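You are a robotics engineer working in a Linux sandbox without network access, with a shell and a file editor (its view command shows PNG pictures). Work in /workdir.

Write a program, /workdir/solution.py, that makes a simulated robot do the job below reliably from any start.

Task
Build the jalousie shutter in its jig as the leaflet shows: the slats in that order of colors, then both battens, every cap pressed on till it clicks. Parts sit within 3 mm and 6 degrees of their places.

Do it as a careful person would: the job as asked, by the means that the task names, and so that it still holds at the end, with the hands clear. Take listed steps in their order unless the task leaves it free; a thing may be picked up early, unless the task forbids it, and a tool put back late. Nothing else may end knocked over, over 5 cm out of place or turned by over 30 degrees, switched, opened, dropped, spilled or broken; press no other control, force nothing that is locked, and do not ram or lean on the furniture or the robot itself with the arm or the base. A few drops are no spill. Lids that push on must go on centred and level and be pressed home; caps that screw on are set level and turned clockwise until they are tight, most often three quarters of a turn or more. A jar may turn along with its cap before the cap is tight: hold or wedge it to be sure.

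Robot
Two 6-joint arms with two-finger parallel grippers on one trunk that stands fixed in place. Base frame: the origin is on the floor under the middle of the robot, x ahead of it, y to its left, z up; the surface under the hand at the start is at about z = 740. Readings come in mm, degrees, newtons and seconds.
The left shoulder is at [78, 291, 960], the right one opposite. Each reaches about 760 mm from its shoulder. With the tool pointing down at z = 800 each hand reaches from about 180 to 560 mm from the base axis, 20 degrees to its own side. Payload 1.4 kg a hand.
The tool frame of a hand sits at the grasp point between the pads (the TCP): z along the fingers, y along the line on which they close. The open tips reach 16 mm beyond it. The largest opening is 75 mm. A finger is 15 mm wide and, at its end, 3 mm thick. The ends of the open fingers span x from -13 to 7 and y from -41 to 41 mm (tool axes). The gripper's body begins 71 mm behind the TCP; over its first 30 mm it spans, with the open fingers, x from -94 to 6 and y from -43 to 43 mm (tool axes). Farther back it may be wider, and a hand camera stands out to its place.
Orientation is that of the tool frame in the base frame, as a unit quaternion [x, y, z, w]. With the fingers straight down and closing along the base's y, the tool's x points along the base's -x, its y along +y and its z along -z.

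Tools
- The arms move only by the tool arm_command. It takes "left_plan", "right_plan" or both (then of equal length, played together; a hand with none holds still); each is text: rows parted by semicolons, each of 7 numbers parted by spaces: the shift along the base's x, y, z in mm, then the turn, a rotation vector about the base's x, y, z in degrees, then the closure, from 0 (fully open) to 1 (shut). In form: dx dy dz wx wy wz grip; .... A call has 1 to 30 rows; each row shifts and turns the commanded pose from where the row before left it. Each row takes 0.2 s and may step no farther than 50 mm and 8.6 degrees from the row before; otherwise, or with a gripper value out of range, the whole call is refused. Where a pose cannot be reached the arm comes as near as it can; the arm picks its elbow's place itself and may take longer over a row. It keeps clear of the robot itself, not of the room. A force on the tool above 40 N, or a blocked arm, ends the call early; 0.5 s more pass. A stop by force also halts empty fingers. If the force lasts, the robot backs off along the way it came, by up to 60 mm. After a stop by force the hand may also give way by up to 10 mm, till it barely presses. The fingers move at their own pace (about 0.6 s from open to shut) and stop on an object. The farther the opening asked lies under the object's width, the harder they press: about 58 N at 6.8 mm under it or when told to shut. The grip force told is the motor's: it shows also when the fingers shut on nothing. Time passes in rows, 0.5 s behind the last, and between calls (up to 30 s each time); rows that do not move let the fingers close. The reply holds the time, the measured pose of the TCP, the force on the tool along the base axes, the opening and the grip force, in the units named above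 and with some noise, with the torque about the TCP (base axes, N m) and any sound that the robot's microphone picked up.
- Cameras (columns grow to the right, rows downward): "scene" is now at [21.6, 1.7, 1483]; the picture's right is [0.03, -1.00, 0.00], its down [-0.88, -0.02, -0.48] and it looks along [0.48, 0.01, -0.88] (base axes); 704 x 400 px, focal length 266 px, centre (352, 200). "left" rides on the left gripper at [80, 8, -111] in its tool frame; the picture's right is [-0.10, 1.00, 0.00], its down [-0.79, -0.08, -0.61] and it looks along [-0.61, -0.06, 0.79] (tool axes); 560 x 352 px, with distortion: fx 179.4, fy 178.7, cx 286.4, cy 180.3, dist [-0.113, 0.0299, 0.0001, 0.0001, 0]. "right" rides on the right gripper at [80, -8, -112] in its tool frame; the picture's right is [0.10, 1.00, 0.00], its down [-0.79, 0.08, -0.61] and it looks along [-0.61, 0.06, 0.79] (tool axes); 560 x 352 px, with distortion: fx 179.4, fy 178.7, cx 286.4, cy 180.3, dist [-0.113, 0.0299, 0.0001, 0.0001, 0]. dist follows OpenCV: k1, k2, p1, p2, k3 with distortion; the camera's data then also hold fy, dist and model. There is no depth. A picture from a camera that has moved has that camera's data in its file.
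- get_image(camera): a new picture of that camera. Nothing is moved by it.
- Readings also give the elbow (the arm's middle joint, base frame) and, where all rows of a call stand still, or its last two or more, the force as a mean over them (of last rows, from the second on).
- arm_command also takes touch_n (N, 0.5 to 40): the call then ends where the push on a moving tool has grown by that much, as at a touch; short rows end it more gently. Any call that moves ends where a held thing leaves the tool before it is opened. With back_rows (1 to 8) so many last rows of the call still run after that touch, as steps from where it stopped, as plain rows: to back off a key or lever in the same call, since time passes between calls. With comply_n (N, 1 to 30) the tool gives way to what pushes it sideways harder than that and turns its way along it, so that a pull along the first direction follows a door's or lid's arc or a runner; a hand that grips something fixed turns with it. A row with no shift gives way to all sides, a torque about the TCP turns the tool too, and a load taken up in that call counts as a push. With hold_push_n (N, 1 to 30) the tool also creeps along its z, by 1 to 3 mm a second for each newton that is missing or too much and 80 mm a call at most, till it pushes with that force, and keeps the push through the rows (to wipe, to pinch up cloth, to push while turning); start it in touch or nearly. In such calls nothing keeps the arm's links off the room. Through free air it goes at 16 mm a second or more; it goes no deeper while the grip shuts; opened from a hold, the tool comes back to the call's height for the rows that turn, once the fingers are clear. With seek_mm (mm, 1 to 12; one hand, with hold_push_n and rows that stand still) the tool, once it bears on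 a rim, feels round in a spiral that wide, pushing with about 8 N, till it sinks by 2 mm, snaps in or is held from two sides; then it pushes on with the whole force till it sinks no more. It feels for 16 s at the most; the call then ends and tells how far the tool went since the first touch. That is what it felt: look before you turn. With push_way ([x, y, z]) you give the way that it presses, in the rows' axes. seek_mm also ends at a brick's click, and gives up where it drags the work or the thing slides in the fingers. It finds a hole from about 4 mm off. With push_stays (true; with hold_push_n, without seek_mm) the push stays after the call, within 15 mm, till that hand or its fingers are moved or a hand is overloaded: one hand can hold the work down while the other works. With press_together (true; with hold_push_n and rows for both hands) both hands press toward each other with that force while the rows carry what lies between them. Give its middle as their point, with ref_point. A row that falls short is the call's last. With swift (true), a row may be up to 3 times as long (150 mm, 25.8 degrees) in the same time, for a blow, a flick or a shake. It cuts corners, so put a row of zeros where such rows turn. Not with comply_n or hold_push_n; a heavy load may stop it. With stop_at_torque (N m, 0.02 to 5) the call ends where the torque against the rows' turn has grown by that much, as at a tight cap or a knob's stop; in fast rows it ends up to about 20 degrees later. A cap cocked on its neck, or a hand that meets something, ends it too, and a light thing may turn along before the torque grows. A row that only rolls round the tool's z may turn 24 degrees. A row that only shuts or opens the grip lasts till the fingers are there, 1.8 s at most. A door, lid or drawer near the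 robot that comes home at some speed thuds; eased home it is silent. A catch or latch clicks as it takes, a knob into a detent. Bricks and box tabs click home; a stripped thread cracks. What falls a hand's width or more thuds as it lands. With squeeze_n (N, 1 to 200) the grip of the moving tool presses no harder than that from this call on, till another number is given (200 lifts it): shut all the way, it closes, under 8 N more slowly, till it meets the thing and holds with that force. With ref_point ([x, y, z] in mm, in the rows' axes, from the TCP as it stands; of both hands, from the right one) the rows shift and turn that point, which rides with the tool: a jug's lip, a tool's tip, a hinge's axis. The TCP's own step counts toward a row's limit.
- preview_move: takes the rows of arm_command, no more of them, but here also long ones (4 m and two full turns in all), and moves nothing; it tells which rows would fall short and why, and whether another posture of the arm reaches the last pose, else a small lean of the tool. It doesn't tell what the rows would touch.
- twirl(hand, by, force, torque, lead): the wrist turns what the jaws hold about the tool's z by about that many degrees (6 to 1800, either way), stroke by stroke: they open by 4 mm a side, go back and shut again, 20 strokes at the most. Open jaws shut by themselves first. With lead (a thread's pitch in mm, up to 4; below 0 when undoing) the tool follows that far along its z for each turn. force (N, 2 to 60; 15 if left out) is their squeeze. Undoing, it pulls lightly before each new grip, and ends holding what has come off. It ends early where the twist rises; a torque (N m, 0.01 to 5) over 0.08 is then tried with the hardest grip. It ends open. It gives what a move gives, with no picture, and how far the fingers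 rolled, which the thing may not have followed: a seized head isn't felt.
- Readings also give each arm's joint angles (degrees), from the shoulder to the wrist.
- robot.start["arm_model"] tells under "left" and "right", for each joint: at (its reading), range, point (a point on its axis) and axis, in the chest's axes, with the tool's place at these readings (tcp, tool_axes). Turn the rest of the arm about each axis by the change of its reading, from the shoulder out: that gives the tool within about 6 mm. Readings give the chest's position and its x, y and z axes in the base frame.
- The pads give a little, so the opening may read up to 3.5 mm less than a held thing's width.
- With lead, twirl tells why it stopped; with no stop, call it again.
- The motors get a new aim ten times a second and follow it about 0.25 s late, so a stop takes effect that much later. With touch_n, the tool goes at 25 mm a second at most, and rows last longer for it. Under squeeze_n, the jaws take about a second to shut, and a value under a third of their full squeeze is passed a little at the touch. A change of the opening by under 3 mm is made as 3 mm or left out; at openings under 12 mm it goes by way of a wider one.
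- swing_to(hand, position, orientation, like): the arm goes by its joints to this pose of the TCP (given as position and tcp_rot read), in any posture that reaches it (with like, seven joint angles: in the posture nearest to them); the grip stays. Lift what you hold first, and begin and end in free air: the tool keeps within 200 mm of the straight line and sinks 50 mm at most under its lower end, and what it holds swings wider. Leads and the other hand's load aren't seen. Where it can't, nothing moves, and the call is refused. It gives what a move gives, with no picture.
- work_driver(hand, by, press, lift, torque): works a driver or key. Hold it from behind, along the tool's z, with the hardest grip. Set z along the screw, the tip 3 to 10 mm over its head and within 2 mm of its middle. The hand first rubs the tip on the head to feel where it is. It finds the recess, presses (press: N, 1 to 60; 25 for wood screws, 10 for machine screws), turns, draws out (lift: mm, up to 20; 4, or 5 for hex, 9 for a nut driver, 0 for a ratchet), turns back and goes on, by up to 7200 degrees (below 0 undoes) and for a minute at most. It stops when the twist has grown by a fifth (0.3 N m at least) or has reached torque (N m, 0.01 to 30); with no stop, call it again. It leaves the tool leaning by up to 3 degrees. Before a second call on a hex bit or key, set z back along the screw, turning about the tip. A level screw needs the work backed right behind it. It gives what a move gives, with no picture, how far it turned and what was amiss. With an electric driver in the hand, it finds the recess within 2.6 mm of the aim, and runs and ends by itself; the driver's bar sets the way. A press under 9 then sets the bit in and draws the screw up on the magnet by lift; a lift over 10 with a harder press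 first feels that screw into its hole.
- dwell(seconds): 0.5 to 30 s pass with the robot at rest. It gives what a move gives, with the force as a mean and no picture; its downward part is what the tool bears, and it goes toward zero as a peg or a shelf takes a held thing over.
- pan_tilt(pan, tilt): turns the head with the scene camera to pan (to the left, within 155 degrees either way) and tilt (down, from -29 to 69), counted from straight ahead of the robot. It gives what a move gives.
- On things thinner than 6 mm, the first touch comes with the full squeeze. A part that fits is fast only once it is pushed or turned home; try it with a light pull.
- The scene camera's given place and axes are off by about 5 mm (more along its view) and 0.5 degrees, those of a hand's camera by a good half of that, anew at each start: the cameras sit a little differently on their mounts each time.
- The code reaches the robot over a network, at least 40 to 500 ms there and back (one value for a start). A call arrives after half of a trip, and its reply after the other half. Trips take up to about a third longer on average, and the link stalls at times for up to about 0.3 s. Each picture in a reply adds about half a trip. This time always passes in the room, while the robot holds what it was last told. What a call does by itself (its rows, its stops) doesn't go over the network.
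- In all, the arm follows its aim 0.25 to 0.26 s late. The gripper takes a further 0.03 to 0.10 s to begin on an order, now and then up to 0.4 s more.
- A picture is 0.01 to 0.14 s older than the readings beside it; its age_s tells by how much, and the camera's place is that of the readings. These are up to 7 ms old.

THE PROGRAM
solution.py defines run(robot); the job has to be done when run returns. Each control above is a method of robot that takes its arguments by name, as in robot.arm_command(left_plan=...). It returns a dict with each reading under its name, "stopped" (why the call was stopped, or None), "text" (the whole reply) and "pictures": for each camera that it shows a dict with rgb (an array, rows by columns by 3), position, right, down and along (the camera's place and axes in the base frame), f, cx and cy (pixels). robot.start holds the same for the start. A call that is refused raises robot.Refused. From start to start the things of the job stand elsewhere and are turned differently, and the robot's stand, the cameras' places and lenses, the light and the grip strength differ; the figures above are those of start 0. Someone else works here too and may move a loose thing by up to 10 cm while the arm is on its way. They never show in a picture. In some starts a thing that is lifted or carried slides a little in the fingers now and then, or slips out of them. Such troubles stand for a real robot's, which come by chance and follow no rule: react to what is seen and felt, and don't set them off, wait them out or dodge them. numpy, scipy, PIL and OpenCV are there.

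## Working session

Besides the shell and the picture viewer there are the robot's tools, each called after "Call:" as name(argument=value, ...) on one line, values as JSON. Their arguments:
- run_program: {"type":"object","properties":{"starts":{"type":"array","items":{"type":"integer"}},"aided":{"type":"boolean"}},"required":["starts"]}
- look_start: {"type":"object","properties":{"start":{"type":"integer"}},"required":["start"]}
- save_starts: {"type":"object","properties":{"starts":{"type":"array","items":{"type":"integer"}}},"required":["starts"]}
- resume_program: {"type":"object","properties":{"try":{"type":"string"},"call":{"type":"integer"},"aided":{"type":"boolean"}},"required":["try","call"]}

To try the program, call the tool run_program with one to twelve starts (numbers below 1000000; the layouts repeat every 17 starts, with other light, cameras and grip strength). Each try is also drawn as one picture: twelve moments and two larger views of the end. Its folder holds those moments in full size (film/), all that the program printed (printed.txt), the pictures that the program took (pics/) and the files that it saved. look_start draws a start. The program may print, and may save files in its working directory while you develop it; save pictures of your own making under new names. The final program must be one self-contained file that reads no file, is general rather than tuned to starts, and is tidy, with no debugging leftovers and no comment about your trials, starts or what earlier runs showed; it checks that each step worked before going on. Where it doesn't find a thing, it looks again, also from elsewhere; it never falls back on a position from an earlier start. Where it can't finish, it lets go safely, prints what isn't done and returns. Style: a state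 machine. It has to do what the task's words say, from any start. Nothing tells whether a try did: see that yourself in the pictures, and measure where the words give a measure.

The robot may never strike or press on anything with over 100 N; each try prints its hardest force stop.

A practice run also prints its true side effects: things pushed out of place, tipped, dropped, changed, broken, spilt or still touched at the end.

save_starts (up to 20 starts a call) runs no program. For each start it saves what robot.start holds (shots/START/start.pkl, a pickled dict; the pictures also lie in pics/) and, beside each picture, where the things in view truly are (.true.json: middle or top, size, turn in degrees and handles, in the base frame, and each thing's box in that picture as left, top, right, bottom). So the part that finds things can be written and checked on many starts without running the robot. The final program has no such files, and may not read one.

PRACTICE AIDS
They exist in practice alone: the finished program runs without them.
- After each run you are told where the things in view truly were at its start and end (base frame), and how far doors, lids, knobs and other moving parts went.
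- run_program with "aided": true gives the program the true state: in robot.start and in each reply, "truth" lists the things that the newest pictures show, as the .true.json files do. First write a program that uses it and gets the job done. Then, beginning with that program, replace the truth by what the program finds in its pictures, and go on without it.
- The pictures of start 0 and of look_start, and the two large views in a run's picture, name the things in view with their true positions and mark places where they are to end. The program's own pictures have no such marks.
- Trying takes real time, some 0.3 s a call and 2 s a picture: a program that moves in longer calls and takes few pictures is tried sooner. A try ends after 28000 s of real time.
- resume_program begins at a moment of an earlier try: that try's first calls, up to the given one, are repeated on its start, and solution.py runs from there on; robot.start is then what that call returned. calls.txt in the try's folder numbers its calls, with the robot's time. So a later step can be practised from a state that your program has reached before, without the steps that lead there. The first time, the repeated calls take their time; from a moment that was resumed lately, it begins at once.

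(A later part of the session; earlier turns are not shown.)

```bash
cd /workdir; sed -n 1,330p src/f_job.py
```

```text
# ---------------------------------------------------------------- looking, travelling and gripping

HEAD_TURNS = ((0.0, 52.0), (-25.0, 60.0), (25.0, 60.0))
PRESSES = (10.0, 17.0, 24.0, 31.0)
HARD_TO_GET = 3.5


class Crew:
    """The head and the two arms at work on the bench."""

    def __init__(self, robot):
        self.link, self.chance = Link(robot), np.random.default_rng(1)
        self.arms = [Arm(self.link, 'left'), Arm(self.link, 'right')]
        self.bench, self.planner, self.oriented = None, None, {}

    def other(self, arm):
        return self.arms[arm is self.arms[0]]

    def things(self):
        return self.bench.things() + [arm.part for arm in self.arms if arm.part]

    def overview(self, pan, tilt):
        if norm(np.array(self.link.readings['head pan, tilt']) - (pan, tilt)) > 1:
            self.link.call('pan_tilt', pan=pan, tilt=tilt)
        picture = self.link.picture('scene')
        robot = [thing for arm in self.arms for thing in arm.body() + [arm.part] if thing]
        return View(Lens(picture), camera_pose(picture), robot, picture['rgb'])

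    def take_stock(self):
        """Finds the loose parts anew with the head's camera."""
        view = self.overview(*HEAD_TURNS[0])
        self.bench.steady(view)
        self.bench.loose = []
        self.bench.take_stock(view)

    def view(self, arm, rgb):
        pose = arm.calibration.camera(arm.joints, arm.sense)
        return View(arm.lens, pose, arm.body()[:3] + self.other(arm).body(), rgb)

    def orient(self, arm, rgb):
        """Corrects an arm's calibration by what its camera shows of the frame; tells whether it could."""
        view, things = self.view(arm, rgb), self.things()
        pairs, doubt = [(view, self.bench.frame), (view, self.bench.pins)], arm.calibration.doubt(arm.joints, arm.sense)
        if sum(len(Edges(view, thing, things).points) for _, thing in pairs) < 25:
            return False
        lost = blur(view, pairs, things, doubt) > 5
        if lost:
            turn_to_frame(view, self.bench.frame, things, 8)
            doubt = doubt / 4
        fit = best_fit(view, pairs, things, doubt, 0.8, 30 if lost else 4)
        if fit.count < 20 or fit.share < (0.72 if lost else 0.45):
            return False
        arm.learn(fit)
        return True

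    def look(self, arm):
        rgb = arm.snap()
        if arm.order is not self.oriented.get(arm) and self.orient(arm, rgb):
            self.oriented[arm] = arm.order
        return self.view(arm, rgb)

    def go(self, arm, goals, wanted=15):
        """Takes an arm to the first of these angles that it can get to."""
        for goal in goals:
            route = self.planner.route(arm, goal, wanted)
            if route is not None:
                return arm.sweep_through(route)
        raise Trouble(f'the {arm.name} arm finds no free way')

    def go_to(self, arm, pose):
        angles, slack = arm.calibration.solve(pose)
        if slack < 0:
            raise Trouble(f'the {arm.name} arm cannot reach its pose')
        self.go(arm, [angles])

    def park(self, arm):
        if norm(arm.aim - PARKED) > 25:
            self.go(arm, [PARKED, *PARKED + 20 * unit(self.chance.normal(size=(12, 6)))])
        arm.opening = arm.opening if arm.part else FULL_OPENING

    def park_both(self):
        with contextlib.suppress(Trouble):
            self.park(self.arms[0])
        for arm in reversed(self.arms):
            self.park(arm)

    def calibrate(self, arm):
        """Looks at the frame from several sides, to find how the camera sits and how the joints err."""
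        arm.calibration = Calibration(arm.side)
        arm.restart()
        middle, shots = self.bench.frame.place() + (0, 0, 30), []
        spots = self.planner.viewpoints(arm, middle, (220, 400), 47, self.planner.obstacles(arm), 150)
        while len(spots) and len(shots) < 7:
            seen = np.array([shot[0] for shot in shots] or [spots.mean(0)])
            novelty = norm((spots[:, None] - seen) * (2, 1.5, 1, 1, 1, 0.6)).min(1)
            index = novelty.argmax() if shots else novelty.argmin()
            route, spots = self.planner.route(arm, spots[index], 40), np.delete(spots, index, 0)
            if route is not None:
                arm.sweep_through(route)
                rgb = arm.snap()
                shots.append((arm.joints, arm.sense, rgb))
        self.go(arm, [PARKED], 40)
        parked = arm.snap(), arm.joints, arm.sense
        arm.calibration.find_mount(arm.lens, [shot[2] for shot in shots] + [parked[0]])
        for _ in range(2):
            missed = []
            for arm.joints, arm.sense, rgb in shots:
                arm.calibration.travel(np.full(6, 90.0))
                if not self.orient(arm, rgb):
                    missed.append((arm.joints, arm.sense, rgb))
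            shots = missed
        arm.calibration.travel(np.full(6, 90.0))
        arm.joints, arm.sense = parked[1:]
        arm.aim = arm.turning_point = arm.angles()
        if len(shots) > 2:
            raise Trouble(f'the {arm.name} camera does not find the frame')

    def locate(self, part, views, covariance, tries=12):
        """Fits a part to these views; tells whether they show it, and leaves it as it was if not."""
        start = part.pose
        fit = best_fit(part, [(view, part) for view in views], self.things(), covariance, 0.8, tries)
        if fit.count >= 8 and fit.share >= 0.55:
            return True
        part.pose = start
        return False

    def spot(self, part, view, reach):
        """Finds a resting part again within some reach of where it was; its holder moves with it."""
        start = part.pose
        sweep(view, part, self.things(), reach, reach / 8, (0,) if isinstance(part, Cap) else np.arange(-4, 4.1, 2))
        if not self.locate(part, [view], spread(part, (2, 2, 0.7, 0.3, 0.3, 1.2))):
            part.pose = start
            return False
        if isinstance(part, Slat) and part.stands():
            for thing in self.bench.holders + self.bench.loose:
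                if isinstance(thing, Holder) or (isinstance(thing, Slat) and thing.stands() and thing is not part):
                    thing.pose = part.pose @ inverse(start) @ thing.pose
        return True

    def close_on(self, arm, part, grip, way):
        """Brings a hand that stands off along a way onto a part, and shuts it."""
        arm.settle(part.pose @ grip.poses[0], way)
        width = arm.set_jaws(0.0)
        if not -4.5 < width - grip.widths[0] < 2.5:
            arm.set_jaws(grip.widths[0] + GAPE)
            raise Trouble(f'the grip missed the part and shut to {width:.0f} mm')
        arm.part, arm.grip, arm.width = part, grip.poses[0], grip.widths[0]

    @staticmethod
    def let_go(arm, length=WITHDRAWAL):
        """Opens a hand a little and draws it straight back."""
        arm.part, arm.haven = None, None
        arm.set_jaws(arm.width + LET_GO)
        arm.width = 0.0
        arm.line(arm.tool() @ shift(z=-length), 6)

    @staticmethod
    def draw_back(arm):
        """Takes a hand back to where its close work began, with its part if it still holds one."""
        if not arm.holds():
            arm.part, arm.width = None, 0.0
            if arm.opening == 0:
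                arm.set_jaws(arm.reading('grip_width') + LET_GO)
        haven, arm.haven = arm.haven, None
        if haven is not None and gap(arm.tool(), haven)[0] > 5:
            arm.line(haven, 5)

    def bear_down(self, arm, way, forces):
        """Pushes harder step by step until something clicks; an overload ends it, too."""
        with contextlib.suppress(Trouble):
            for force in forces:
                if not self.link.clicked:
                    arm.follow([arm.aim], push=force * way)
            arm.follow([arm.aim])

    def measure(self, arm, cameras, size):
        """Finds with these arms' cameras how a part, which may have slid by about `size`, sits in the fingers."""
        views, part, pad = [self.look(each) for each in cameras], arm.part, arm.tool() @ shift(*PAD)
        for slide, tries in ((size, 12), (6.0, 25), (12.0, 40)):
            roll = max(1.2, 0.5 * slide)
            covariance = spread(part, (slide, 0.6, slide, roll, 1.5 * slide, roll), pad)
            if arm not in cameras:
                covariance += spread(part, (size,) * 3 + (0.5,) * 3)
            if self.locate(part, views, covariance, tries):
                arm.grip = inverse(part.pose) @ arm.tool()
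                return
        raise Trouble('the part is not seen in the hand')

    def outlooks(self):
        """Yields views of the bench from elsewhere: with the head turned, then from the hands."""
        for pan, tilt in HEAD_TURNS[1:]:
            view = self.overview(pan, tilt)
            self.bench.steady(view)
            yield view
        for arm in self.arms:
            for x, y in grid((700, 550, 350), (100, 400)):
                spot = np.array([x, -arm.side * y, TABLE])
                angles = self.planner.viewpoints(arm, spot, (250, 380), 30, self.planner.obstacles(arm), 40)
                eyes = (arm.calibration.frames(angles)[:, 6] @ arm.calibration.mount)[:, :3, 3]
                self.go(arm, np.vstack([angles[np.argsort(norm((eyes - spot)[:, :2]))], PARKED]))
                yield self.look(arm)
            self.park(arm)


# ---------------------------------------------------------------- the job

class Job:
    """The state machine: each state is a method that returns the next state.

    find_bench > calibrate > read_leaflet, and then for each berth:
    survey > choose > pick > carry > present > align > insert or press > check.
    carry may lead through rake, hand_over or set_down, and check through inspect and push_home.
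    A step that fails leads to recover, and too many failures at one berth to give_up.
    """
    SETBACKS, ROUNDS = 15, 25

    def __init__(self, robot):
        self.crew = Crew(robot)
        self.calibrated, self.votes, self.todo, self.stranded = [], 0.0, None, []
        self.part = self.arm = self.grip = self.berth = self.target = self.release = self.aimed = None
        self.stroke = self.swap = None
        self.setbacks = self.rounds = self.entries = self.rakes = 0
        self.state = self.find_bench

    def run(self):
        while self.state:
            self.step()

    def step(self):
        try:
            self.state = self.state()
        except (Trouble, ValueError) as trouble:
            self.state = self.setback(trouble, self.recover)

    def setback(self, what, remedy):
        print(f'{self.state.__name__}: {what}')
        self.setbacks += 1
        return remedy if self.setbacks <= self.SETBACKS else self.give_up

    def replan(self):
        crew = self.crew
        crew.planner = Planner(crew.arms, crew.bench, crew.chance, 0.15 * self.setbacks)

    def find_bench(self):
        crew = self.crew
        for arm in crew.arms:
            arm.sweep_through([PARKED])
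        view = crew.overview(*HEAD_TURNS[self.setbacks % len(HEAD_TURNS)])
        crew.bench = Bench(view)
        crew.bench.take_stock(view)
        self.votes = crew.bench.read_order(view)
        self.replan()
        return self.calibrate

    def calibrate(self):
        for arm in self.crew.arms:
            if arm not in self.calibrated:
                self.crew.calibrate(arm)
                self.calibrated.append(arm)
        return self.read_leaflet

    def read_leaflet(self):
        crew, bench, leaflet = self.crew, self.crew.bench, self.crew.bench.leaflet
        panel = carry(leaflet.pose, np.array([[0.0, -155.0, 65.0]]))[0]
        arm = crew.arms[(int(panel[Y] < 0) + self.setbacks) % 2]
        angles = crew.planner.viewpoints(arm, panel, (230, 380), 30, crew.planner.obstacles(arm), 60)
        eyes = (arm.calibration.frames(angles)[:, 6] @ arm.calibration.mount)[:, :3, 3]
        crew.go(arm, angles[np.argsort(norm(eyes - (panel - 230 * leaflet.pose[:3, X])))])
        view = crew.look(arm)
        best_fit(leaflet, [(view, leaflet)], crew.things(), spread(leaflet, (3, 3, 2, 0.3, 0.5, 0.7)), 0.7, 8)
        self.votes = self.votes + 2 * bench.read_order(view)
        order = [SLAT_COLOURS[index] for index in self.votes.argmax(1)]
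        if sorted(order) != sorted(SLAT_COLOURS * 2):
            raise Trouble('the order of the colours is not clear')
        print('the leaflet shows, from the right:', ', '.join(order))
        self.todo, self.setbacks = berths(bench.frame, order), 0
        return self.survey

    def survey(self):
        crew = self.crew
        crew.park_both()
        self.rounds += 1
        if not self.todo or self.rounds > self.ROUNDS:
            return self.give_up if self.todo else self.finish
        self.berth, self.target = self.todo[0], None
        crew.take_stock()
        return self.choose if self.stock(self.berth.colour) else self.search

    def stock(self, colour):
        """The loose parts of a colour: as many as are still needed, and less clear ones after setbacks."""
        needed = sum(berth.colour == colour for berth in self.todo) + self.setbacks // 2
        return [part for part in self.crew.bench.loose if part.colour == colour][:needed]

    def search(self):
        """Looks from elsewhere for another part that might do."""
        bench, known = self.crew.bench, self.stock(self.berth.colour)
        bench.mirages = bench.mirages[-1:] if self.setbacks % 2 else []
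        for view in self.crew.outlooks():
            bench.take_stock(view)
            if self.stock(self.berth.colour) != known:
                return self.choose
        raise Trouble(f'no part for {self.berth.name} is in sight')

    def choose(self):
        """Chooses a part and a grip. Caps that would be hard to get later are brought nearer before the battens go on."""
        self.replan()
        planner, parts = self.crew.planner, self.stock(self.berth.colour)
        caps = self.stock('brass') if self.berth.kind is Batten else []
        self.stranded = [cap for cap in caps if planner.fetching(cap) > HARD_TO_GET]
        errand = planner.errand(self.stranded, 3.0)
        choice = None if errand or not self.stranded else planner.rake_grip(parts, self.stranded)
        errand = errand or (None if choice else planner.errand(self.stranded, np.inf))
        if errand:
            self.berth, *choice = errand
        choice = choice or planner.first_grip(parts, self.berth)
        if choice is None:
            return self.setback(f'no grip brings a part to {self.berth.name}', self.search)
        self.part, self.arm, self.grip = choice
        return self.pick

    def pick(self):
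        crew, arm, part = self.crew, self.arm, self.part
        crew.park(crew.other(arm))
        arm.opening, crew.link.clicked, self.entries, self.rakes = FULL_OPENING, False, 0, 0
        crew.go_to(arm, shift(z=STAND_OFF + 10) @ part.pose @ self.best_turn().poses[0])
        view = crew.look(arm)
        if not crew.spot(part, view, 16):
            crew.bench.mirages.append(part.place())
```

```bash
cd /workdir; sed -n 331,610p src/f_job.py; cat src/z_dev.py
```

```text
            raise Trouble('the part is not where it was seen')
        for thing in crew.bench.loose:
            if thing is not part and not isinstance(thing, Slat) and norm(thing.place() - part.place()) < 220:
                crew.spot(thing, view, 10)
        grip = self.best_turn()
        arm.opening = min(grip.widths[0] + GAPE, FULL_OPENING)
        crew.go_to(arm, shift(z=STAND_OFF - 10) @ part.pose @ grip.poses[0])
        arm.settle(shift(z=18.0) @ part.pose @ grip.poses[0], UPRIGHT, 3.0)
        if not crew.spot(part, crew.look(arm), 4):
            raise Trouble('the part is no longer in its place')
        crew.close_on(arm, part, grip, UPRIGHT)
        crew.bench.loose.remove(part)
        arm.line(shift(z=STAND_OFF) @ arm.tool(), 6)
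        arm.haven = None
        return self.carry

    def best_turn(self):
        """The chosen grip, turned by the part's symmetry that suits its place best."""
        costs = self.crew.planner.picking(self.arm, self.part, self.grip)[0]
        if not np.isfinite(costs.min()):
            raise Trouble('the part cannot be gripped as planned')
        return self.grip.under(SYMMETRIES[type(self.part)])[costs.argmin()]

    def held(self):
        return Grips(self.arm.grip, self.arm.width, 0.0)

    def carry(self):
        """Decides how the held part goes on."""
        arm, planner = self.arm, self.crew.planner
        if self.berth is not self.todo[0]:
            return self.set_down
        self.stranded = [cap for cap in self.stranded if self.rakes < 4 and planner.fetching(cap) > HARD_TO_GET]
        for cap in self.stranded:
            strokes = list(planner.raking(arm, cap, self.part, self.held(), 1))
            if strokes:
                self.stroke = (cap, *min(strokes, key=lambda stroke: stroke[0])[2:])
                return self.rake
        self.stranded = []
        direct = planner.placing(arm, self.berth, self.held()).min()
        if self.berth.kind is Cap:
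            return self.present if np.isfinite(direct) and self.entries < 3 else self.relay
        self.swap = None if direct < 5 and self.entries != 4 else planner.hand_over(arm, self.berth, 1)
        if np.isfinite(direct) and (self.swap is None or (direct < self.swap[0] + 1 and self.entries != 4)):
            return self.present
        self.swap = self.swap or planner.hand_over(arm, self.berth, 2)
        if self.swap is None:
            raise Trouble('the part cannot be passed on')
        return self.hand_over

    def rake(self):
        """Draws a cap nearer with the side of the held batten."""
        crew, arm, (cap, end, stroke) = self.crew, self.arm, self.stroke
        start, drawn = shift(*-stroke) @ end, shift(*stroke - RUN_UP * unit(stroke))
        self.rakes += 1
        crew.go_to(arm, shift(z=STAND_OFF) @ start @ arm.grip)
        crew.measure(arm, [arm], 2.0)
        arm.settle(start @ arm.grip, UPRIGHT, 4.0)
        arm.haven = None
        arm.line(end @ arm.grip, 4)
        arm.line(shift(*-12 * unit(stroke)) @ end @ arm.grip, 4)
        arm.line(shift(z=STAND_OFF) @ arm.tool(), 6)
        arm.haven, cap.pose = None, drawn @ cap.pose
        crew.park_both()
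        crew.take_stock()
        self.stranded = self.stock('brass')
        return self.carry

    def hand_over(self):
        crew, giver, taker, part = self.crew, self.arm, self.crew.other(self.arm), self.part
        _, grip, meeting = self.swap
        crew.park(taker)
        crew.go_to(giver, meeting @ giver.grip)
        crew.go_to(taker, part.pose @ grip.poses[0] @ shift(z=-STAND_OFF - 15))
        for back, size in ((STAND_OFF + 15, 2.0), (24, 0.7)):
            tool = part.pose @ grip.poses[0]
            taker.settle(tool @ shift(z=-back), tool[:3, Z], 3.0)
            crew.measure(giver, [taker], size)
            taker.opening = grip.widths[0] + GAPE
        crew.close_on(taker, part, grip, tool[:3, Z])
        self.arm, taker.haven, self.entries = taker, None, 0
        crew.let_go(giver, STAND_OFF + 15)
        crew.park(giver)
        return self.carry

    def relay(self):
        """Chooses a spot on the table from which the held cap can be taken anew."""
        planner = self.crew.planner
        costs = {spot: cost + planner.placing(self.arm, spot, self.held()).min()
                 for spot, cost in planner.relays(self.berth)}
        if not np.isfinite(min(costs.values(), default=np.inf)):
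            raise Trouble('the cap cannot be put down')
        self.berth = min(costs, key=costs.get)
        return self.set_down

    def set_down(self):
        crew, arm = self.crew, self.arm
        crew.park(crew.other(arm))
        costs = crew.planner.placing(arm, self.berth, self.held())[0, :, 0]
        pose = self.berth.home @ SYMMETRIES[Cap][costs.argmin()]
        crew.go_to(arm, shift(z=25.0) @ pose @ arm.grip)
        arm.settle(shift(z=8.0) @ pose @ arm.grip, UPRIGHT, 2.0)
        arm.line(shift(z=-2.0) @ pose @ arm.grip, 2)
        crew.bench.loose.append(arm.part)
        crew.let_go(arm)
        return self.survey

    def present(self):
        """Holds the part before its berth, and brings the other hand's camera to watch."""
        crew, arm, berth, watcher = self.crew, self.arm, self.berth, self.crew.other(self.arm)
        costs = crew.planner.placing(arm, berth, self.held())[0]
        symmetry, release = np.unravel_index(costs.argmin(), costs.shape)
        self.target, self.release = berth.home @ SYMMETRIES[berth.kind][symmetry], berth.releases[release]
        poses = np.array([berth.short_of(self.target, length) for length in (berth.entry + 3, berth.entry + 25, self.release)])
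        crew.park(watcher)
        crew.go_to(arm, poses[1] @ arm.grip)
        crew.go(watcher, crew.planner.watching(arm, poses))
        crew.measure(arm, [watcher, arm], 2.5)
        return self.align

    def align(self):
        """Lines the part up just before its berth; after a blocked entry it aims a little to one side."""
        crew, arm, berth = self.crew, self.arm, self.berth
        aside = berth.home[:3, :3] @ turn(Z, 137.5 * self.entries)[:3, Y] * 0.8 * np.sqrt(self.entries)
        poised = shift(*aside) @ berth.short_of(self.target, berth.entry + 3)
        arm.settle(poised @ arm.grip, berth.way, 0.9)
        for _ in range(3):
            crew.measure(arm, [crew.other(arm), arm], 1.0)
            miss = berth.aside(self.part.pose, poised)
            if miss > 0.7 or abs(berth.behind(self.part.pose, poised)) > 2.5:
                arm.settle(poised @ arm.grip, berth.way, 0.5)
            if miss < 1.2:
                break
        self.entries += 1
        self.aimed = shift(*aside) @ self.target
        return self.press if berth.kind is Cap else self.insert

    def insert(self):
        crew, arm, berth = self.crew, self.arm, self.berth
        for length in berth.stops:
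            arm.line(berth.short_of(self.aimed, length) @ arm.grip, 1.5)
            if arm.lag(berth.way) > 6.5:
                raise Trouble(f'{berth.name} does not go in')
        if not self.has_entered():
            self.swing_in()
            if not self.has_entered():
                raise Trouble(f'{berth.name} has not gone in at both ends')
        arm.line(berth.short_of(self.target, self.release) @ arm.grip, 3)
        crew.let_go(arm)
        return self.check

    def has_entered(self):
        self.crew.measure(self.arm, [self.crew.other(self.arm), self.arm], 1.5)
        return self.berth.behind(self.part.pose, self.target) < 0.82 * self.berth.entry

    def swing_in(self):
        """Swings the part to and fro about its deeper end, so that the other end finds its way in."""
        ends = carry(self.part.pose, grid((-0.72, 0.72), (0,), (0,)) * self.part.SOLID.extent)
        pivot = shift(*ends[(ends @ self.berth.way).argmax()])
        tool = inverse(pivot) @ self.berth.short_of(self.target, self.berth.stops[-1]) @ self.arm.grip
        for angle in (2.0, -2.0, 0.0):
            self.arm.line(moved(pivot, np.r_[0, 0, 0, angle * self.berth.way]) @ tool, 1.0)

    def press(self):
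        crew, arm, berth = self.crew, self.arm, self.berth
        arm.line(self.aimed @ arm.grip, 1.0)
        if arm.lag(berth.way) > 5.5 and not crew.link.clicked:
            raise Trouble(f'{berth.name} does not go over its pin')
        crew.bear_down(arm, berth.way, PRESSES)
        if not crew.link.clicked or berth.behind(self.part.pose, self.target) > 6:
            crew.link.clicked = False
            raise Trouble(f'{berth.name} does not click')
        self.accept()
        crew.let_go(arm)
        return self.survey

    def accept(self):
        """Counts the part as fitted."""
        self.part.pose, self.target, self.setbacks, self.rounds = self.target, None, 0, 0
        self.crew.bench.fitted.append(self.part)
        self.todo.pop(0)

    def find_in_berth(self, views):
        """Finds the part on its way into its berth; tells whether it is there."""
        part, berth, fits = self.part, self.berth, []
        pairs = [(view, part) for view in views]
        for share in (0.0, 0.15, 0.4, 0.7):
            part.pose = berth.short_of(self.target, share * berth.entry)
            covariance = spread(part, (1, 1, 2.5, 1, 1.5, 1), part.pose)
            fits.append(best_fit(part, pairs, self.crew.things(), covariance, 0.75, 4))
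            if fits[-1].share > 0.75:
                break
        fit = max(fits, key=lambda fit: fit.count * fit.share)
        part.pose = fit.pose
        return fit.count > 12 and fit.share > 0.45 and berth.aside(part.pose, self.target) < 5

    def is_home(self):
        if self.berth.kind is Cap:
            return self.crew.link.clicked
        return self.berth.behind(self.part.pose, self.target) < 2.5

    def check(self):
        if not (self.find_in_berth([self.crew.look(arm) for arm in self.crew.arms]) and self.is_home()):
            return self.inspect
        self.accept()
        return self.survey

    def inspect(self):
        """Looks at the berth again, from each side, with the hands out of the way."""
        crew, views, known = self.crew, [], np.zeros((6, 6))
        crew.park_both()
        self.part.pose = self.target
        for arm in crew.arms:
            crew.go(arm, crew.planner.lookouts(arm, self.part, known, [], crew.other(arm).body()))
            views.append(crew.look(arm))
            known = crew.planner.insight(arm, arm.aim, FULL_OPENING, self.part, [])
            crew.park(arm)
        if not self.find_in_berth(views):
            self.target = None
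            raise Trouble(f'{self.berth.name} is not in its place')
        if not self.is_home():
            return self.setback(f'{self.berth.name} is not home', self.push_home)
        self.accept()
        return self.survey

    def push_home(self):
        """Pushes, with shut fingers, the end of the part that is farthest from home."""
        crew, berth, part = self.crew, self.berth, self.part
        ends = grid((0.0,) if berth.kind is Cap else (-0.5, 0.0, 0.5), (0,), (1,)) * berth.kind.SOLID.extent
        ends = carry(inverse(self.target) @ berth.home, ends)
        points, homes = carry(part.pose, ends), carry(self.target, ends)
        lags = (homes - points) @ berth.way
        end = lags.argmax() if np.ptp(lags) > 1.5 else len(ends) // 2
        self.arm, tool = crew.planner.poking(part, homes[end], berth.way, lags[end] + 20)
        self.arm.opening = 0.0
        crew.go_to(self.arm, berth.short_of(tool, lags[end] + 20))
        crew.look(self.arm)
        self.arm.settle(berth.short_of(tool, lags[end] + 4), berth.way)
        self.arm.line(tool, 1.5)
        crew.bear_down(self.arm, berth.way, PRESSES if berth.kind is Cap else PRESSES[:1])
        self.arm.line(self.arm.haven, 5)
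        return self.inspect

    def recover(self):
        crew = self.crew
        for arm in sorted(crew.arms, key=Arm.holds):
            crew.draw_back(arm)
        if crew.bench is None:
            return self.find_bench
        self.replan()
        if self.todo is None:
            return self.calibrate
        if self.arm and self.arm.part:
            return self.carry
        return self.survey if self.target is None else self.inspect

    def give_up(self):
        crew = self.crew
        for arm in crew.arms:
            with contextlib.suppress(Trouble, ValueError):
                crew.draw_back(arm)
                if arm.part:
                    tool = crew.planner.resting(arm)
                    crew.go_to(arm, shift(z=STAND_OFF) @ tool)
                    arm.line(tool, 3)
                    crew.let_go(arm)
                if crew.planner:
                    crew.park(arm)
        print('not done:', ', '.join(berth.name for berth in self.todo) if self.todo else 'the shutter')

    @staticmethod
    def finish():
        print('the shutter is built')


def run(robot):
    Job(robot).run()


# ================================================================ DEV ONLY
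import pickle, time, os, sys, traceback
np.set_printoptions(suppress=True, linewidth=220, precision=2)
DEV = dict(calls=0, log=None, n=0, job=None, t0=time.time(), truth={}, t=0.0)
def dlog(*a):
    if DEV['log'] is None: DEV['log'] = open('dev.txt', 'w')
    print('[%d %.0fs/%.0fs]' % (DEV['calls'], DEV['t'], time.time() - DEV['t0']), *a, file=DEV['log'], flush=True)
def _overlay(view, edge_list, text, k=2):
    im = cv2.resize(np.clip(view.rgb, 0, 255).astype(np.uint8)[..., ::-1], None, fx=k, fy=k, interpolation=cv2.INTER_CUBIC)
    im = np.ascontiguousarray(im)
    for e in edge_list:
        for p, o, t in zip(e.pixels, e.offsets, e.trust):
            c = tuple(int(round(v * 16)) for v in (p + .5) * k - .5)
            cv2.circle(im, c, 20, (0, 255, 0) if t > 0.25 and abs(o) < 0.8 else (255, 0, 255), -1, cv2.LINE_AA, 4)
    if im.shape[1] != 704 * k: im = np.ascontiguousarray(im[::-1, ::-1])
    cv2.putText(im, text, (4, 18), 0, .6, (0, 255, 255), 1)
    return im
_best_fit = best_fit
def best_fit(mover, pairs, things, covariance, enough, tries):
    start = mover.pose
    fit = _best_fit(mover, pairs, things, covariance, enough, tries)
    DEV['n'] += 1
    kind = type(pairs[0][1]).__name__
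    d = difference(start, fit.pose)
    each = [(int(((np.abs(e.offsets) < .8) & (e.trust > .25)).sum()), len(e.points)) for e in fit.edges]
    text = 'f%03d %s n=%d share=%.2f' % (DEV['n'], kind, fit.count, fit.share)
    dlog('   ', text, each, 'moved', d, 'sd', np.sqrt(np.diag(fit.covariance)))
    os.makedirs('ov', exist_ok=True)
    saved = [(v, v.rgb, v.hue, v.saturation, v.shades) for v in dict.fromkeys(v for v, _ in pairs)]
    for v, *_ in saved: v.rgb, v.hue, v.saturation, v.shades = None, None, None, {}
    with open('ov/f%03d.pkl' % DEV['n'], 'wb') as f: _Pickler(f).dump((mover, start, pairs, things, covariance, DEV.get('last_truth')))
    for v, *rest in saved: v.rgb, v.hue, v.saturation, v.shades = rest
    views = list(dict.fromkeys(v for v, _ in pairs))
    cv2.imwrite('ov/f%03d.jpg' % DEV['n'], np.vstack([_overlay(v, [e for e in fit.edges if e.view is v], text) for v in views]), [1, 88])
    return fit
_call, _picture = Link.call, Link.picture
def _note_truth(r):
    for t in r.get('truth') or []:
        DEV['truth'].setdefault(t['name'], {})[tuple(t['centre'])] = (DEV['calls'], t)
def call(self, control, **kw):
    DEV['calls'] += 1
    try: r = _call(self, control, **kw)
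    except Trouble as e:
        dlog('REFUSED', control, kw, e); raise
    DEV['t'] = r['t']
    known = ('t:', 'left_', 'right_', 'chest', 'head', 'left joints', 'right joints')
    extra = [l for l in r['text'].split('\n') if not l.startswith(known)]
    side = 'left' if 'left_plan' in kw or kw.get('hand') == 'left' else 'right'
    rows = kw.get(side + '_plan', '').count(';') + 1
    dlog('      call', control, side, rows, {k: v for k, v in kw.items() if 'plan' not in k and k not in ('position', 'orientation', 'hand')} or '', 'F', r[side + '_force'], 'w', r[side + '_grip_width'], r['stopped'] or '', extra or '')
    return r
def picture(self, camera):
    DEV['calls'] += 1
    r = self.ask('get_image', camera=camera)
    DEV['last_truth'] = r.get('truth')
    dlog('      picture', camera)
    DEV.setdefault('pics', {})[r['pictures'][camera]['rgb'][::16, ::16].tobytes()] = (DEV['calls'], camera)
    return r['pictures'][camera]
Link.call, Link.picture = call, picture
_view_init = View.__init__
def view_init(self, lens, pose, parts, rgb=None):
    _view_init(self, lens, pose, parts, rgb)
    if rgb is not None: self.source = DEV.get('pics', {}).get(rgb[::16, ::16].tobytes())
View.__init__ = view_init
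_send = Arm.send
def send(self, orders, **k):
    before = self.joints
    r = _send(self, orders, **k)
    with open('moves.pkl', 'ab') as f:
        pickle.dump(dict(call=DEV['calls'], name=self.name, state=DEV['job'].state.__name__, orders=solve_joints(self.side, np.array(orders))[0], before=before, joints=self.joints, sense=self.sense, held=self.part is not None, read=self.reading('joint angles'), force=self.reading('force')), f)
    return r
Arm.send = send
_settle = Arm.settle
def settle(self, pose, *a, **k):
    r = _settle(self, pose, *a, **k)
    dlog('    settled', self.name, difference(pose, self.tool()), 'q', self.joints.round())
    return r
Arm.settle = settle
_line = Arm.line
def line(self, pose, *a, **k):
    r = _line(self, pose, *a, **k)
    dlog('    line end', self.name, difference(pose, self.tool()))
    return r
Arm.line = line
_locate = Crew.locate
def locate(self, part, views, covariance, tries=12):
    r = _locate(self, part, views, covariance, tries)
    job = DEV['job']
    rel = part.place() - self.bench.frame.place()
    msg = ''
    T = DEV.get('last_truth') or []
    F = DEV.setdefault('F', None)
    for t in T:
        if t['name'] == 'shutter frame' and F is None: F = DEV['F'] = np.r_[t['centre'][:2], TABLE]
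    key = {Slat: 'slat', Batten: 'batten', Cap: 'cap'}[type(part)]
    c = [np.array(t['centre']) - F for t in T if t['name'].endswith(key)] if F is not None else []
    if c:
        rel = carry(inverse(self.bench.frame.pose), part.place()[None])[0]
        msg = 'truth err %s' % (rel - min(c, key=lambda p: norm(p - rel))).round(1)
    if job.target is not None and job.state.__name__ in ('present', 'insert', 'check', 'press', 'align', 'push_home'):
        msg += ' in berth axes %s' % difference(np.eye(4), inverse(job.berth.home) @ part.pose @ inverse(job.target) @ job.berth.home)
    dlog('    locate', r, rel.round(1), msg)
    return r
Crew.locate = locate
class _Pickler(pickle.Pickler):
    def persistent_id(self, obj):
        if obj is DEV['robot']: return ('robot',)
        if isinstance(obj, type) and globals().get(obj.__name__) is obj and obj.__module__ == Job.__module__: return ('class', obj.__name__)
class _Unpickler(pickle.Unpickler):
    def persistent_load(self, key):
        return DEV['robot'] if key[0] == 'robot' else globals()[key[1]]
_step = Job.step
def step(self):
    name = self.state.__name__
    os.makedirs('ck', exist_ok=True)
    try:
        with open('ck/%d.pkl' % DEV['calls'], 'wb') as f: _Pickler(f).dump((self, DEV['n'], DEV.get('F')))
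    except Exception as e: dlog('no checkpoint', e)
    dlog('STATE', name, getattr(self.berth, 'name', ''), getattr(self.arm, 'name', ''))
    if STOP and eval(STOP): self.state = None; return
    state = self.state
    def guarded():
        try: return state()
        except ValueError: dlog(traceback.format_exc()); raise
    guarded.__name__ = name; self.state = guarded
    _step(self)
    if name in ('check', 'inspect'): dlog('   verdict', self.state.__name__)
    if name == 'choose' and self.state == self.pick:
        P = self.grip.poses[0]
        dlog('   chose', self.arm.name, self.part.place().round(), 'pad', carry(P, PAD[None])[0].round(), 'z', P[:3, 2], 'cost', self.grip.costs)
    if name in ('survey', 'find_bench', 'rake', 'search') and self.crew.bench:
        dlog('   stock', ' '.join('%s%s' % (p.colour[:2], carry(inverse(self.crew.bench.frame.pose), p.place()[None])[0].round().astype(int).tolist()) for p in self.crew.bench.loose))
    if name == 'calibrate':
        for arm in self.crew.arms: dlog('   calibration', arm.name, 'mount', difference(MOUNTS[arm.side], arm.calibration.mount), '\n', arm.calibration.state)
Job.step = step
_print = print
def print(*a, **k):
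    if 'file' in k: return _print(*a, **k)
    seen = DEV.setdefault('said', {}); seen[a] = seen.get(a, 0) + 1
    if (seen[a] < 3 and 'leaflet shows' not in str(a[0])): _print(*a, **k)
    if 'file' not in k: dlog('PRINT', *a)
def run(robot):
    DEV['robot'] = robot
    if RESUME:
        with open(RESUME, 'rb') as f: job, DEV['n'], DEV['F'] = _Unpickler(f).load()
        DEV['calls'] = int(os.path.basename(RESUME)[:-4])
        if PATCH: exec(PATCH)
    else: job = Job(robot)
    DEV['job'] = job
    try: job.run()
    except Exception:
        dlog(traceback.format_exc()); _print(traceback.format_exc()[-700:])
    _print('real %.0f s, robot %.0f s, calls %d' % (time.time() - DEV['t0'], DEV['t'], DEV['calls']))
```

```bash
cd /workdir; ls runs | tail -12; cat lg.sh ev.sh ovz.py tmp/t21.py tmp/ck.py; grep -n "f13[3-9]\|f14[0-9]\|f15[0-5]\|STATE hand_over\|locate" runs/016_start2/dev.txt | awk -F: '$1>0' | grep -A60 -m1 "f133" | cut -c1-200 | head -60
```

```text
015_start2
015_start5
015_start7
015_start9
016_start1
016_start12
016_start2
016_start3
016_start4
016_start6
016_start7
016_start9
#!/bin/bash
# lg.sh RUN [from-call] [to-call]
grep -v "call arm_command.*w [0-9.]*  *$" runs/$1/dev.txt | grep -v "  picture" | awk -v a=${2:-0} -v b=${3:-99999} '{n=substr($1,2)+0; if(substr($1,1,1)!="["||(n>=a&&n<=b))print}' | sed 's/  */ /g; s/\[ /[/g' | cut -c1-200
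#!/bin/bash
# ev.sh RUN pattern before after : log around the prints that match
./lg.sh $1 | grep -v " Frame n\|stops so far" | sed 's/ sd .*//; s/ [0-9]*s\/[0-9]*s\]/]/' | grep -v "STATE recover" | grep -m ${5:-1} -B ${3:-8} -A ${4:-3} "PRINT $2" | cut -c1-170
import cv2,numpy as np,sys
# ovz.py run fNNN ... [run fNNN ...] -> tmp/z.png ; crops around the marked points
out=[]; S=330
for a in sys.argv[1:]:
    if '_' in a: run=a; continue
    im=cv2.imread(f'runs/{run}/ov/f{int(a):03d}.jpg'); h=704 if im.shape[1]==1120 else 800
    for k in range(im.shape[0]//h):
        v=im[k*h:(k+1)*h]; b,g,r=[v[...,i].astype(int) for i in range(3)]
        m=((g>190)&(r<110)&(b<110))|((r>190)&(b>190)&(g<110)); m[:24]=0
        ys,xs=np.nonzero(m)
        if len(xs)<3: c=cv2.resize(v,(S,S))
        else:
            x0,x1=np.percentile(xs,(1,99)); y0,y1=np.percentile(ys,(1,99)); s=int(max(x1-x0,y1-y0,70)/2+22); cx,cy=int((x0+x1)/2),int((y0+y1)/2)
            p=cv2.copyMakeBorder(v,s,s,s,s,cv2.BORDER_CONSTANT); c=cv2.resize(p[cy:cy+2*s,cx:cx+2*s],(S,S),interpolation=cv2.INTER_CUBIC)
        cv2.putText(c,f'{run[9:]}:{a}.{k}',(3,14),0,.5,(0,255,255),1); out.append(c)
cols=min(len(out),4 if len(out)>6 or len(out)==4 else 3); out+=[out[0]*0]*(-len(out)%cols)
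cv2.imwrite('tmp/z.png',np.vstack([np.hstack(out[i:i+cols]) for i in range(0,len(out),cols)]))
# refit saved fits with the present models; compare with truth
exec(open('ck.py').read())
import re
def load_fit(run,n):
    mover,start,pairs,things,cov,truth=_Unpickler(open(f'/workdir/runs/{run}/ov/f{n:03d}.pkl','rb')).load()
    for v in dict.fromkeys(v for v,_ in pairs):
        rgb=picture_of(run,*v.source); View.__init__(v,v.lens,v.pose,v.robot_parts,rgb)
    for t in things+[mover]:
        if hasattr(type(t),'SOLID'): t.solids=[type(t).SOLID]
    mover.pose=start
    return mover,pairs,things,cov,truth
def picture_of(run,call,cam):
    calls=[int(l.split()[0][1:]) for l in open(f'/workdir/runs/{run}/dev.txt') if ' picture '+cam in l]
    files=sorted(glob.glob(f'/workdir/runs/{run}/pics/*_{cam}.png'),key=lambda f:int(os.path.basename(f).split('_')[0]))
    return cv2.imread(files[len(files)-len(calls)+calls.index(call)])[...,::-1]
if __name__=='__main__':
  for run in sys.argv[1:]:
    for l in open(f'/workdir/runs/{run}/dev.txt'):
        m=re.search(r' f(\d+) (Batten|Cap) n=(\d+)',l)
        if not m or m[3]=='0': continue
        mover,pairs,things,cov,truth=load_fit(run,int(m[1])); start=mover.pose; fr=things[0].pose; out=''
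        for g in ((0,.12,.2,.3) if m[2]=='Batten' else (0,)):
            Batten.glare=g; mover.pose=start; fit=_best_fit(mover,pairs,things,cov,.8,6)
            rel=carry(inverse(fr),mover.place()[None])[0]; c=[np.array(t['centre'])-(545,80,740) for t in truth if t['name'].endswith(m[2].lower())]
            e=min((rel-x for x in c),key=norm) if c else rel*0
            out+=' | %d %.2f %s r%.1f'%(fit.count,fit.share,e.round(1),np.degrees(np.arcsin(mover.pose[2,1])))
        print(m[1],m[2],out)
import sys,os
os.environ.setdefault('OMP_NUM_THREADS','1')
from common import *
def load_all(run=None):
    src=''.join(open(f).read() for f in sorted(glob.glob('/workdir/src/[a-h]_*.py')))
    return src+"\nRESUME=STOP=PATCH=None\n"+open('/workdir/src/z_dev.py').read()
exec(load_all())
print=_print; DEV['log']=sys.stdout; DEV['robot']=None
def ck(run,call):
    job,_,DEV['F']=_Unpickler(open(f'/workdir/runs/{run}/ck/{call}.pkl','rb')).load(); DEV['job']=job
    return job
611:[276 636s/662s]     f133 Frame n=75 share=0.95 [(53, 53), (22, 26)] moved [ 0.13 -0.13  0.18 -0.04  0.01  0.06] sd [0.28 0.47 0.51 0.06 0.08 0.09]
612:[276 636s/663s]     f134 Batten n=64 share=0.61 [(64, 105)] moved [ 4.75 -4.53  1.21  0.52 -0.19 -0.31] sd [0.52 1.03 0.25 1.15 0.38 0.47]
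613:[276 636s/663s]     locate True [  22.5 -104.4  309.4] truth err [ 0.5 -1.4  0.4]
617:[278 640s/668s]     f135 Frame n=51 share=0.98 [(26, 26), (25, 26)] moved [ 0.03  0.    0.07 -0.01  0.02  0.02] sd [0.28 0.46 0.54 0.07 0.09 0.09]
618:[278 640s/669s]     f136 Batten n=34 share=0.34 [(34, 99)] moved [-0.27  0.31  0.5   1.46 -0.41  0.1 ] sd [0.3  0.6  0.3  1.22 0.41 0.29]
619:[278 640s/669s]     locate False [  22.5 -104.4  309.4] truth err [ 0.5 -1.4  0.4]
620:[278 640s/670s]     f137 Batten n=33 share=0.33 [(33, 101)] moved [-0.24  1.07  0.37 -0.3   0.18  0.32] sd [0.46 0.81 0.31 2.85 0.9  0.38]
621:[278 640s/670s]     locate False [  22.5 -104.4  309.4] truth err [ 0.5 -1.4  0.4]
622:[278 640s/672s]     f138 Batten n=35 share=0.30 [(19, 116)] moved [ 29.73  23.92  -6.81   8.58 -10.04  -1.73] sd [9.65 3.28 1.07 5.31 1.7  0.88]
623:[278 640s/672s]     locate False [  22.5 -104.4  309.4] truth err [ 0.5 -1.4  0.4]
629:[279 647s/679s] STATE hand_over the far batten right
636:[284 663s/697s]     f139 Batten n=56 share=0.50 [(56, 113)] moved [-0.12  1.68  1.51 -0.44 -0.11  0.49] sd [0.27 0.37 0.26 0.57 0.17 0.2 ]
637:[284 663s/697s]     locate False [-24.6   6.4 376.6] truth err [ 0.4 -1.6 -0.4]
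638:[284 663s/698s]     f140 Batten n=58 share=0.51 [(58, 113)] moved [-0.07  1.58  1.6  -0.77 -0.06  0.41] sd [0.28 0.36 0.25 0.67 0.18 0.22]
639:[284 663s/698s]     locate False [-24.6   6.4 376.6] truth err [ 0.4 -1.6 -0.4]
640:[284 663s/700s]     f141 Batten n=57 share=0.50 [(57, 113)] moved [-0.08  1.57  1.58 -0.87 -0.04  0.38] sd [0.27 0.36 0.25 0.7  0.19 0.22]
641:[284 663s/700s]     locate False [-24.6   6.4 376.6] truth err [ 0.4 -1.6 -0.4]
645:[284 663s/700s] STATE hand_over the far batten right
652:[289 684s/722s]     f142 Frame n=68 share=0.97 [(44, 44), (24, 26)] moved [ 0.06 -0.09  0.12 -0.02  0.04  0.04] sd [0.28 0.43 0.52 0.07 0.08 0.09]
653:[289 684s/723s]     f143 Batten n=40 share=0.39 [(40, 102)] moved [-0.52 -1.08  0.14 -1.49  0.95 -0.4 ] sd [0.67 1.44 0.49 1.13 0.43 0.63]
654:[289 684s/723s]     locate False [   3.3 -160.5  290.6] truth err [ 0.3 -0.5 -0.4]
655:[289 684s/724s]     f144 Batten n=39 share=0.38 [(39, 104)] moved [ 0.06  0.04  0.62 -0.64  0.43  0.18] sd [0.78 1.78 0.52 2.26 0.79 0.73]
656:[289 684s/724s]     locate False [   3.3 -160.5  290.6] truth err [ 0.3 -0.5 -0.4]
657:[289 684s/726s]     f145 Batten n=38 share=0.36 [(38, 106)] moved [ 0.    0.39  0.66 -1.59  0.75  0.2 ] sd [0.79 2.1  0.56 2.84 0.94 0.76]
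658:[289 684s/726s]     locate False [   3.3 -160.5  290.6] truth err [ 0.3 -0.5 -0.4]
662:[289 684s/726s] STATE hand_over the far batten right
669:[294 704s/750s]     f146 Frame n=175 share=0.91 [(108, 116), (67, 76)] moved [ 0.41 -0.43 -0.62 -0.01 -0.09 -0.02] sd [0.19 0.38 0.38 0.05 0.07 0.05]
670:[294 704s/750s]     f147 Batten n=68 share=0.63 [(68, 108)] moved [ 0.42 -1.56 -1.33  0.05  0.27 -0.37] sd [0.47 0.81 0.25 0.79 0.29 0.34]
671:[294 704s/750s]     locate True [ -27.6 -143.4  246.4] truth err [ 0.4 -3.4 -0.6]
675:[296 708s/755s]     f148 Frame n=129 share=0.90 [(95, 101), (34, 43)] moved [ 0.15  0.2  -0.05 -0.   -0.01  0.01] sd [0.21 0.35 0.4  0.06 0.07 0.06]
676:[296 708s/756s]     f149 Batten n=45 share=0.42 [(45, 108)] moved [-0.32  0.98 -0.23 -0.27  0.26  0.16] sd [0.32 0.72 0.31 0.69 0.26 0.31]
677:[296 708s/756s]     locate False [ -27.6 -143.4  246.4] truth err [ 1.4 -3.4 -0.6]
678:[296 708s/757s]     f150 Batten n=59 share=0.55 [(52, 108)] moved [-3.4  20.25 -1.05  0.61  3.85 -7.89] sd [4.94 2.48 0.31 2.6  1.31 1.24]
679:[296 708s/757s]     locate False [ -27.6 -143.4  246.4] truth err [ 1.4 -3.4 -0.6]
680:[296 708s/759s]     f151 Batten n=66 share=0.61 [(66, 108)] moved [10.38 13.56 -1.71 -6.65  6.86 -6.61] sd [8.44 3.98 0.77 3.94 1.77 1.32]
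681:[296 708s/759s]     locate True [ -17.4 -129.7  244.6] truth err [11.6 10.3 -2.4]
691:[300 722s/777s] STATE hand_over the far batten right
698:[305 739s/796s]     f152 Frame n=184 share=0.97 [(112, 112), (72, 78)] moved [-0.09 -0.44 -0.29  0.   -0.   -0.04] sd [0.21 0.34 0.29 0.04 0.06 0.05]
699:[305 739s/796s]     f153 Batten n=76 share=0.79 [(76, 96)] moved [ -2.46 -13.36   0.15  -1.71  -4.49   7.92] sd [2.74 0.97 0.36 1.25 0.28 0.5 ]
700:[305 739s/796s]     locate True [-31.  -64.2 286.6] truth err [ 7.  -2.2  0.6]
704:[307 743s/802s]     f154 Frame n=136 share=0.98 [(87, 87), (49, 52)] moved [-0.1  -0.34 -0.13  0.02 -0.06 -0.07] sd [0.26 0.38 0.31 0.05 0.06 0.06]
705:[307 743s/803s]     f155 Batten n=27 share=0.27 [(27, 101)] moved [-0.07 -0.98  0.9  -0.03 -0.25 -1.07] sd [0.97 0.62 0.44 1.26 0.34 0.31]
706:[307 743s/803s]     locate False [-31.  -64.2 286.6] truth err [ 7.  -2.2  0.6]
708:[307 743s/804s]     locate False [-31.  -64.2 286.6] truth err [ 7.  -2.2  0.6]
710:[307 743s/806s]     locate False [-31.  -64.2 286.6] truth err [ 7.  -2.2  0.6]
716:[308 750s/814s] STATE hand_over the far batten right
725:[313 766s/836s]     locate False [-45.4 -98.3 325.6] truth err [ 6.6 -2.3 -1.4]
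727:[313 766s/837s]     locate False [-45.4 -98.3 325.6] truth err [ 6.6 -2.3 -1.4]
729:[313 766s/839s]     locate False [-45.4 -98.3 325.6] truth err [ 6.6 -2.3 -1.4]
733:[313 766s/840s] STATE hand_over the far batten right
742:[318 786s/865s]     locate False [-67.4 -63.7 350.9] truth err [ 7.6 -2.7 -2.1]
744:[318 786s/866s]     locate False [-67.4 -63.7 350.9] truth err [ 7.6 -2.7 -2.1]
746:[318 786s/868s]     locate False [-67.4 -63.7 350.9] truth err [ 7.6 -2.7 -2.1]
750:[318 786s/869s] STATE hand_over the far batten right
759:[323 806s/894s]     locate False [-44.  -81.4 346.7] truth err [ 7.  -3.4  0.7]
761:[323 806s/895s]     locate False [-44.  -81.4 346.7] truth err [ 7.  -3.4  0.7]
763:[323 806s/897s]     locate False [-44.  -81.4 346.7] truth err [ 7.  -3.4  0.7]
767:[323 806s/897s] STATE hand_over the far batten right
776:[328 826s/924s]     locate True [-56.  -77.3 321.3] truth err [ 2.  -0.3  0.3]
783:[331 832s/931s]     locate False [-56.  -77.3 321.3] truth err [ 1.  -0.3  0.3]
```

```bash
cd /workdir; python3 ovz.py 016_start2 134 136 139 143 149 155
```

```text
(no output)
```

View /workdir/tmp/z.png

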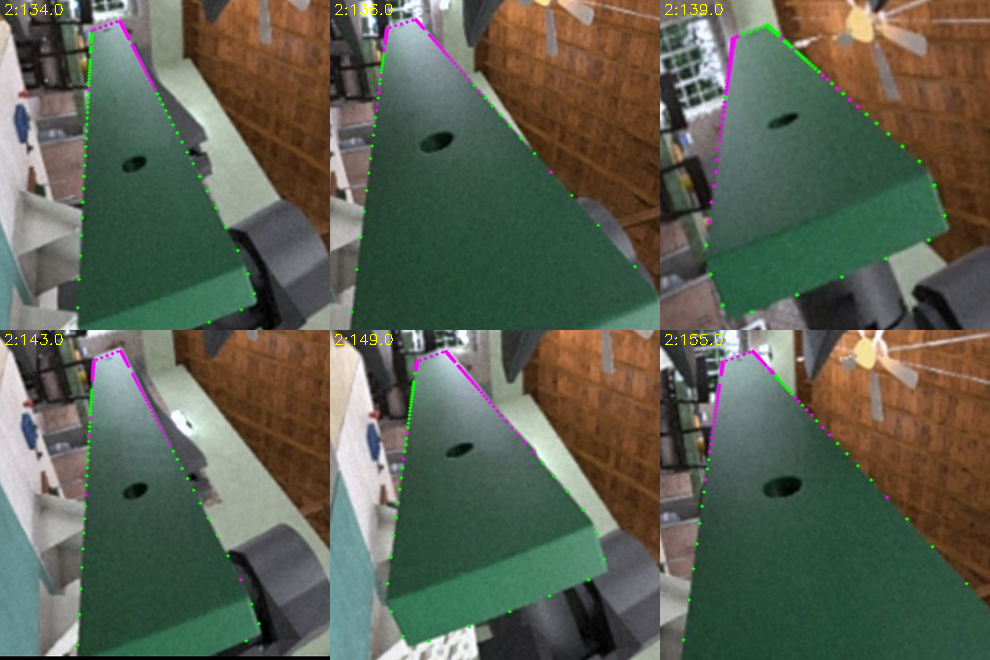

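```bash
cd /workdir; for s in 1 9 12; do echo == $s; ./ev.sh 016_start$s "pick: the part is no longer" 9 1; done
```

```text
== 1
[258] f127 Cap n=0 share=0.00 [(0, 0)] moved [0. 0. 0. 0. 0. 0.]
[258] locate False [-102.4 -413.8 7. ] truth err [-1.4 2.2 0. ]
[258] f128 Cap n=25 share=0.96 [(25, 26)] moved [-0.81 0.48 -0.27 0. 0. -0.08]
[258] locate True [71. -396. 6.7] truth err [2. 0. -0.3]
[258] f129 Cap n=0 share=0.00 [(0, 0)] moved [0. 0. 0. 0. 0. 0.]
[258] locate False [-48.7 -428.7 7. ] truth err [-0.7 -0.7 0. ]
[260] settled right [-2.4 -0.28 -3.39 0. 0.28 -0.1 ] q [18. 60. 69. 11. 97. 8.]
[261] f130 Batten n=43 share=0.54 [(43, 79)] moved [0. -0.13 0.25 0.01 -0. -0.02]
[261] locate False [64.4 -315.1 3.9] truth err [-20.6 -1.1 -0.1]
[261] PRINT pick: the part is no longer in its place
[262] line end right [0.39 0.92 2.22 -0.02 0.15 -0.09]
== 9
[355] stock bl[-145, 359, 31] gr[51, -274, 5] gr[-191, -35, 5] br[-72, -458, 7] br[-20, -190, 7] br[-153, -251, 7] br[111, -359, 7]
[355] STATE choose slat 6 right
[355] chose left [500. 344. 771.] pad [-36. 0. 14.] z [0.82 0. -0.57] cost [5.61]
[355] STATE pick slat 6 left
[357] f155 Slat n=44 share=0.94 [(44, 47)] moved [-0.87 -0.47 0. 0.01 -0.05 -0.5 ]
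[357] locate True [-143.5 358.5 31. ] truth err [1.5 -0.5 0. ]
[359] settled left [-0.01 1.28 -2. -0.06 0.61 0.04] q [-18. 25. 136. -26. 59. -22.]
[360] f157 Slat n=20 share=0.43 [(20, 47)] moved [-4.28 -0.73 -0.36 -0.16 -0.05 -1.97]
[360] locate False [-144.6 361.5 31. ] truth err [0.4 2.5 0. ]
[360] PRINT pick: the part is no longer in its place
[361] line end left [4.53 2.32 5.23 0.22 -0.62 -0. ]
== 12
[361] chose right [595. -227. 744.] pad [0. 0. 2.] z [0.53 0. -0.85] cost [1.81]
[361] STATE pick the near batten right
[363] f167 Batten n=82 share=0.96 [(82, 85)] moved [1. -0.39 0.23 -0.01 -0.17 0.12]
[363] locate True [45.9 -262.2 4.7] truth err [-3.1 -0.2 0.7]
[363] f168 Cap n=25 share=0.96 [(25, 26)] moved [0.11 0.08 -0.06 -0.01 -0. -0.03]
[363] locate True [97.5 -314.8 6.9] truth err [1.5 -0.8 -0.1]
[365] settled right [-0.51 0.45 0.94 0.16 -0.04 -0.01] q [9. 48. 88. 10. 98. 14.]
[366] f170 Batten n=0 share=0.00 [(0, 91)] moved [0. 0. 0. 0. -0. -0.]
[366] locate False [45.9 -262.2 4.7] truth err [61.9 -38.2 0.7]
[366] PRINT pick: the part is no longer in its place
[367] line end right [-1.63 0.13 -0.44 -0.3 0.2 0.27]
```

```bash
cd /workdir; for s in 4 6 12; do echo == $s; grep PRINT runs/016_start$s/dev.txt | cut -c1-120 | grep -v "cap" | head -12; done
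```

```text
== 4
[43 113s/89s] PRINT the leaflet shows, from the right: red, blue, yellow, red, yellow, blue
[97 226s/215s] PRINT align: the part is not seen in the hand
[106 251s/250s] PRINT align: the part is not seen in the hand
[115 276s/287s] PRINT align: the part is not seen in the hand
[124 301s/321s] PRINT align: the part is not seen in the hand
[133 325s/356s] PRINT align: the part is not seen in the hand
[211 497s/572s] PRINT present: the part is not seen in the hand
[334 783s/969s] PRINT insert: the far batten does not go in
[392 903s/1142s] PRINT pick: stopped in row 7 (right hand): the held thing left the tool; the commanded pose is now the 
[446 1017s/1307s] PRINT insert: the near batten has not gone in at both ends
[461 1054s/1362s] PRINT insert: the near batten does not go in
[500 1145s/1507s] PRINT align: the left arm cannot reach its pose
== 6
[46 135s/100s] PRINT the leaflet shows, from the right: red, blue, yellow, red, yellow, blue
[243 627s/639s] PRINT align: the part is not seen in the hand
[249 649s/673s] PRINT present: the part is not seen in the hand
[349 917s/1020s] PRINT insert: the far batten does not go in
== 12
[43 106s/82s] PRINT the leaflet shows, from the right: red, blue, yellow, red, yellow, blue
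[217 497s/493s] PRINT align: the part is not seen in the hand
[309 695s/757s] PRINT insert: the far batten does not go in
[331 736s/828s] PRINT insert: the part is not seen in the hand
[366 814s/941s] PRINT pick: the part is no longer in its place
[531 1168s/1383s] PRINT the shutter is built
```

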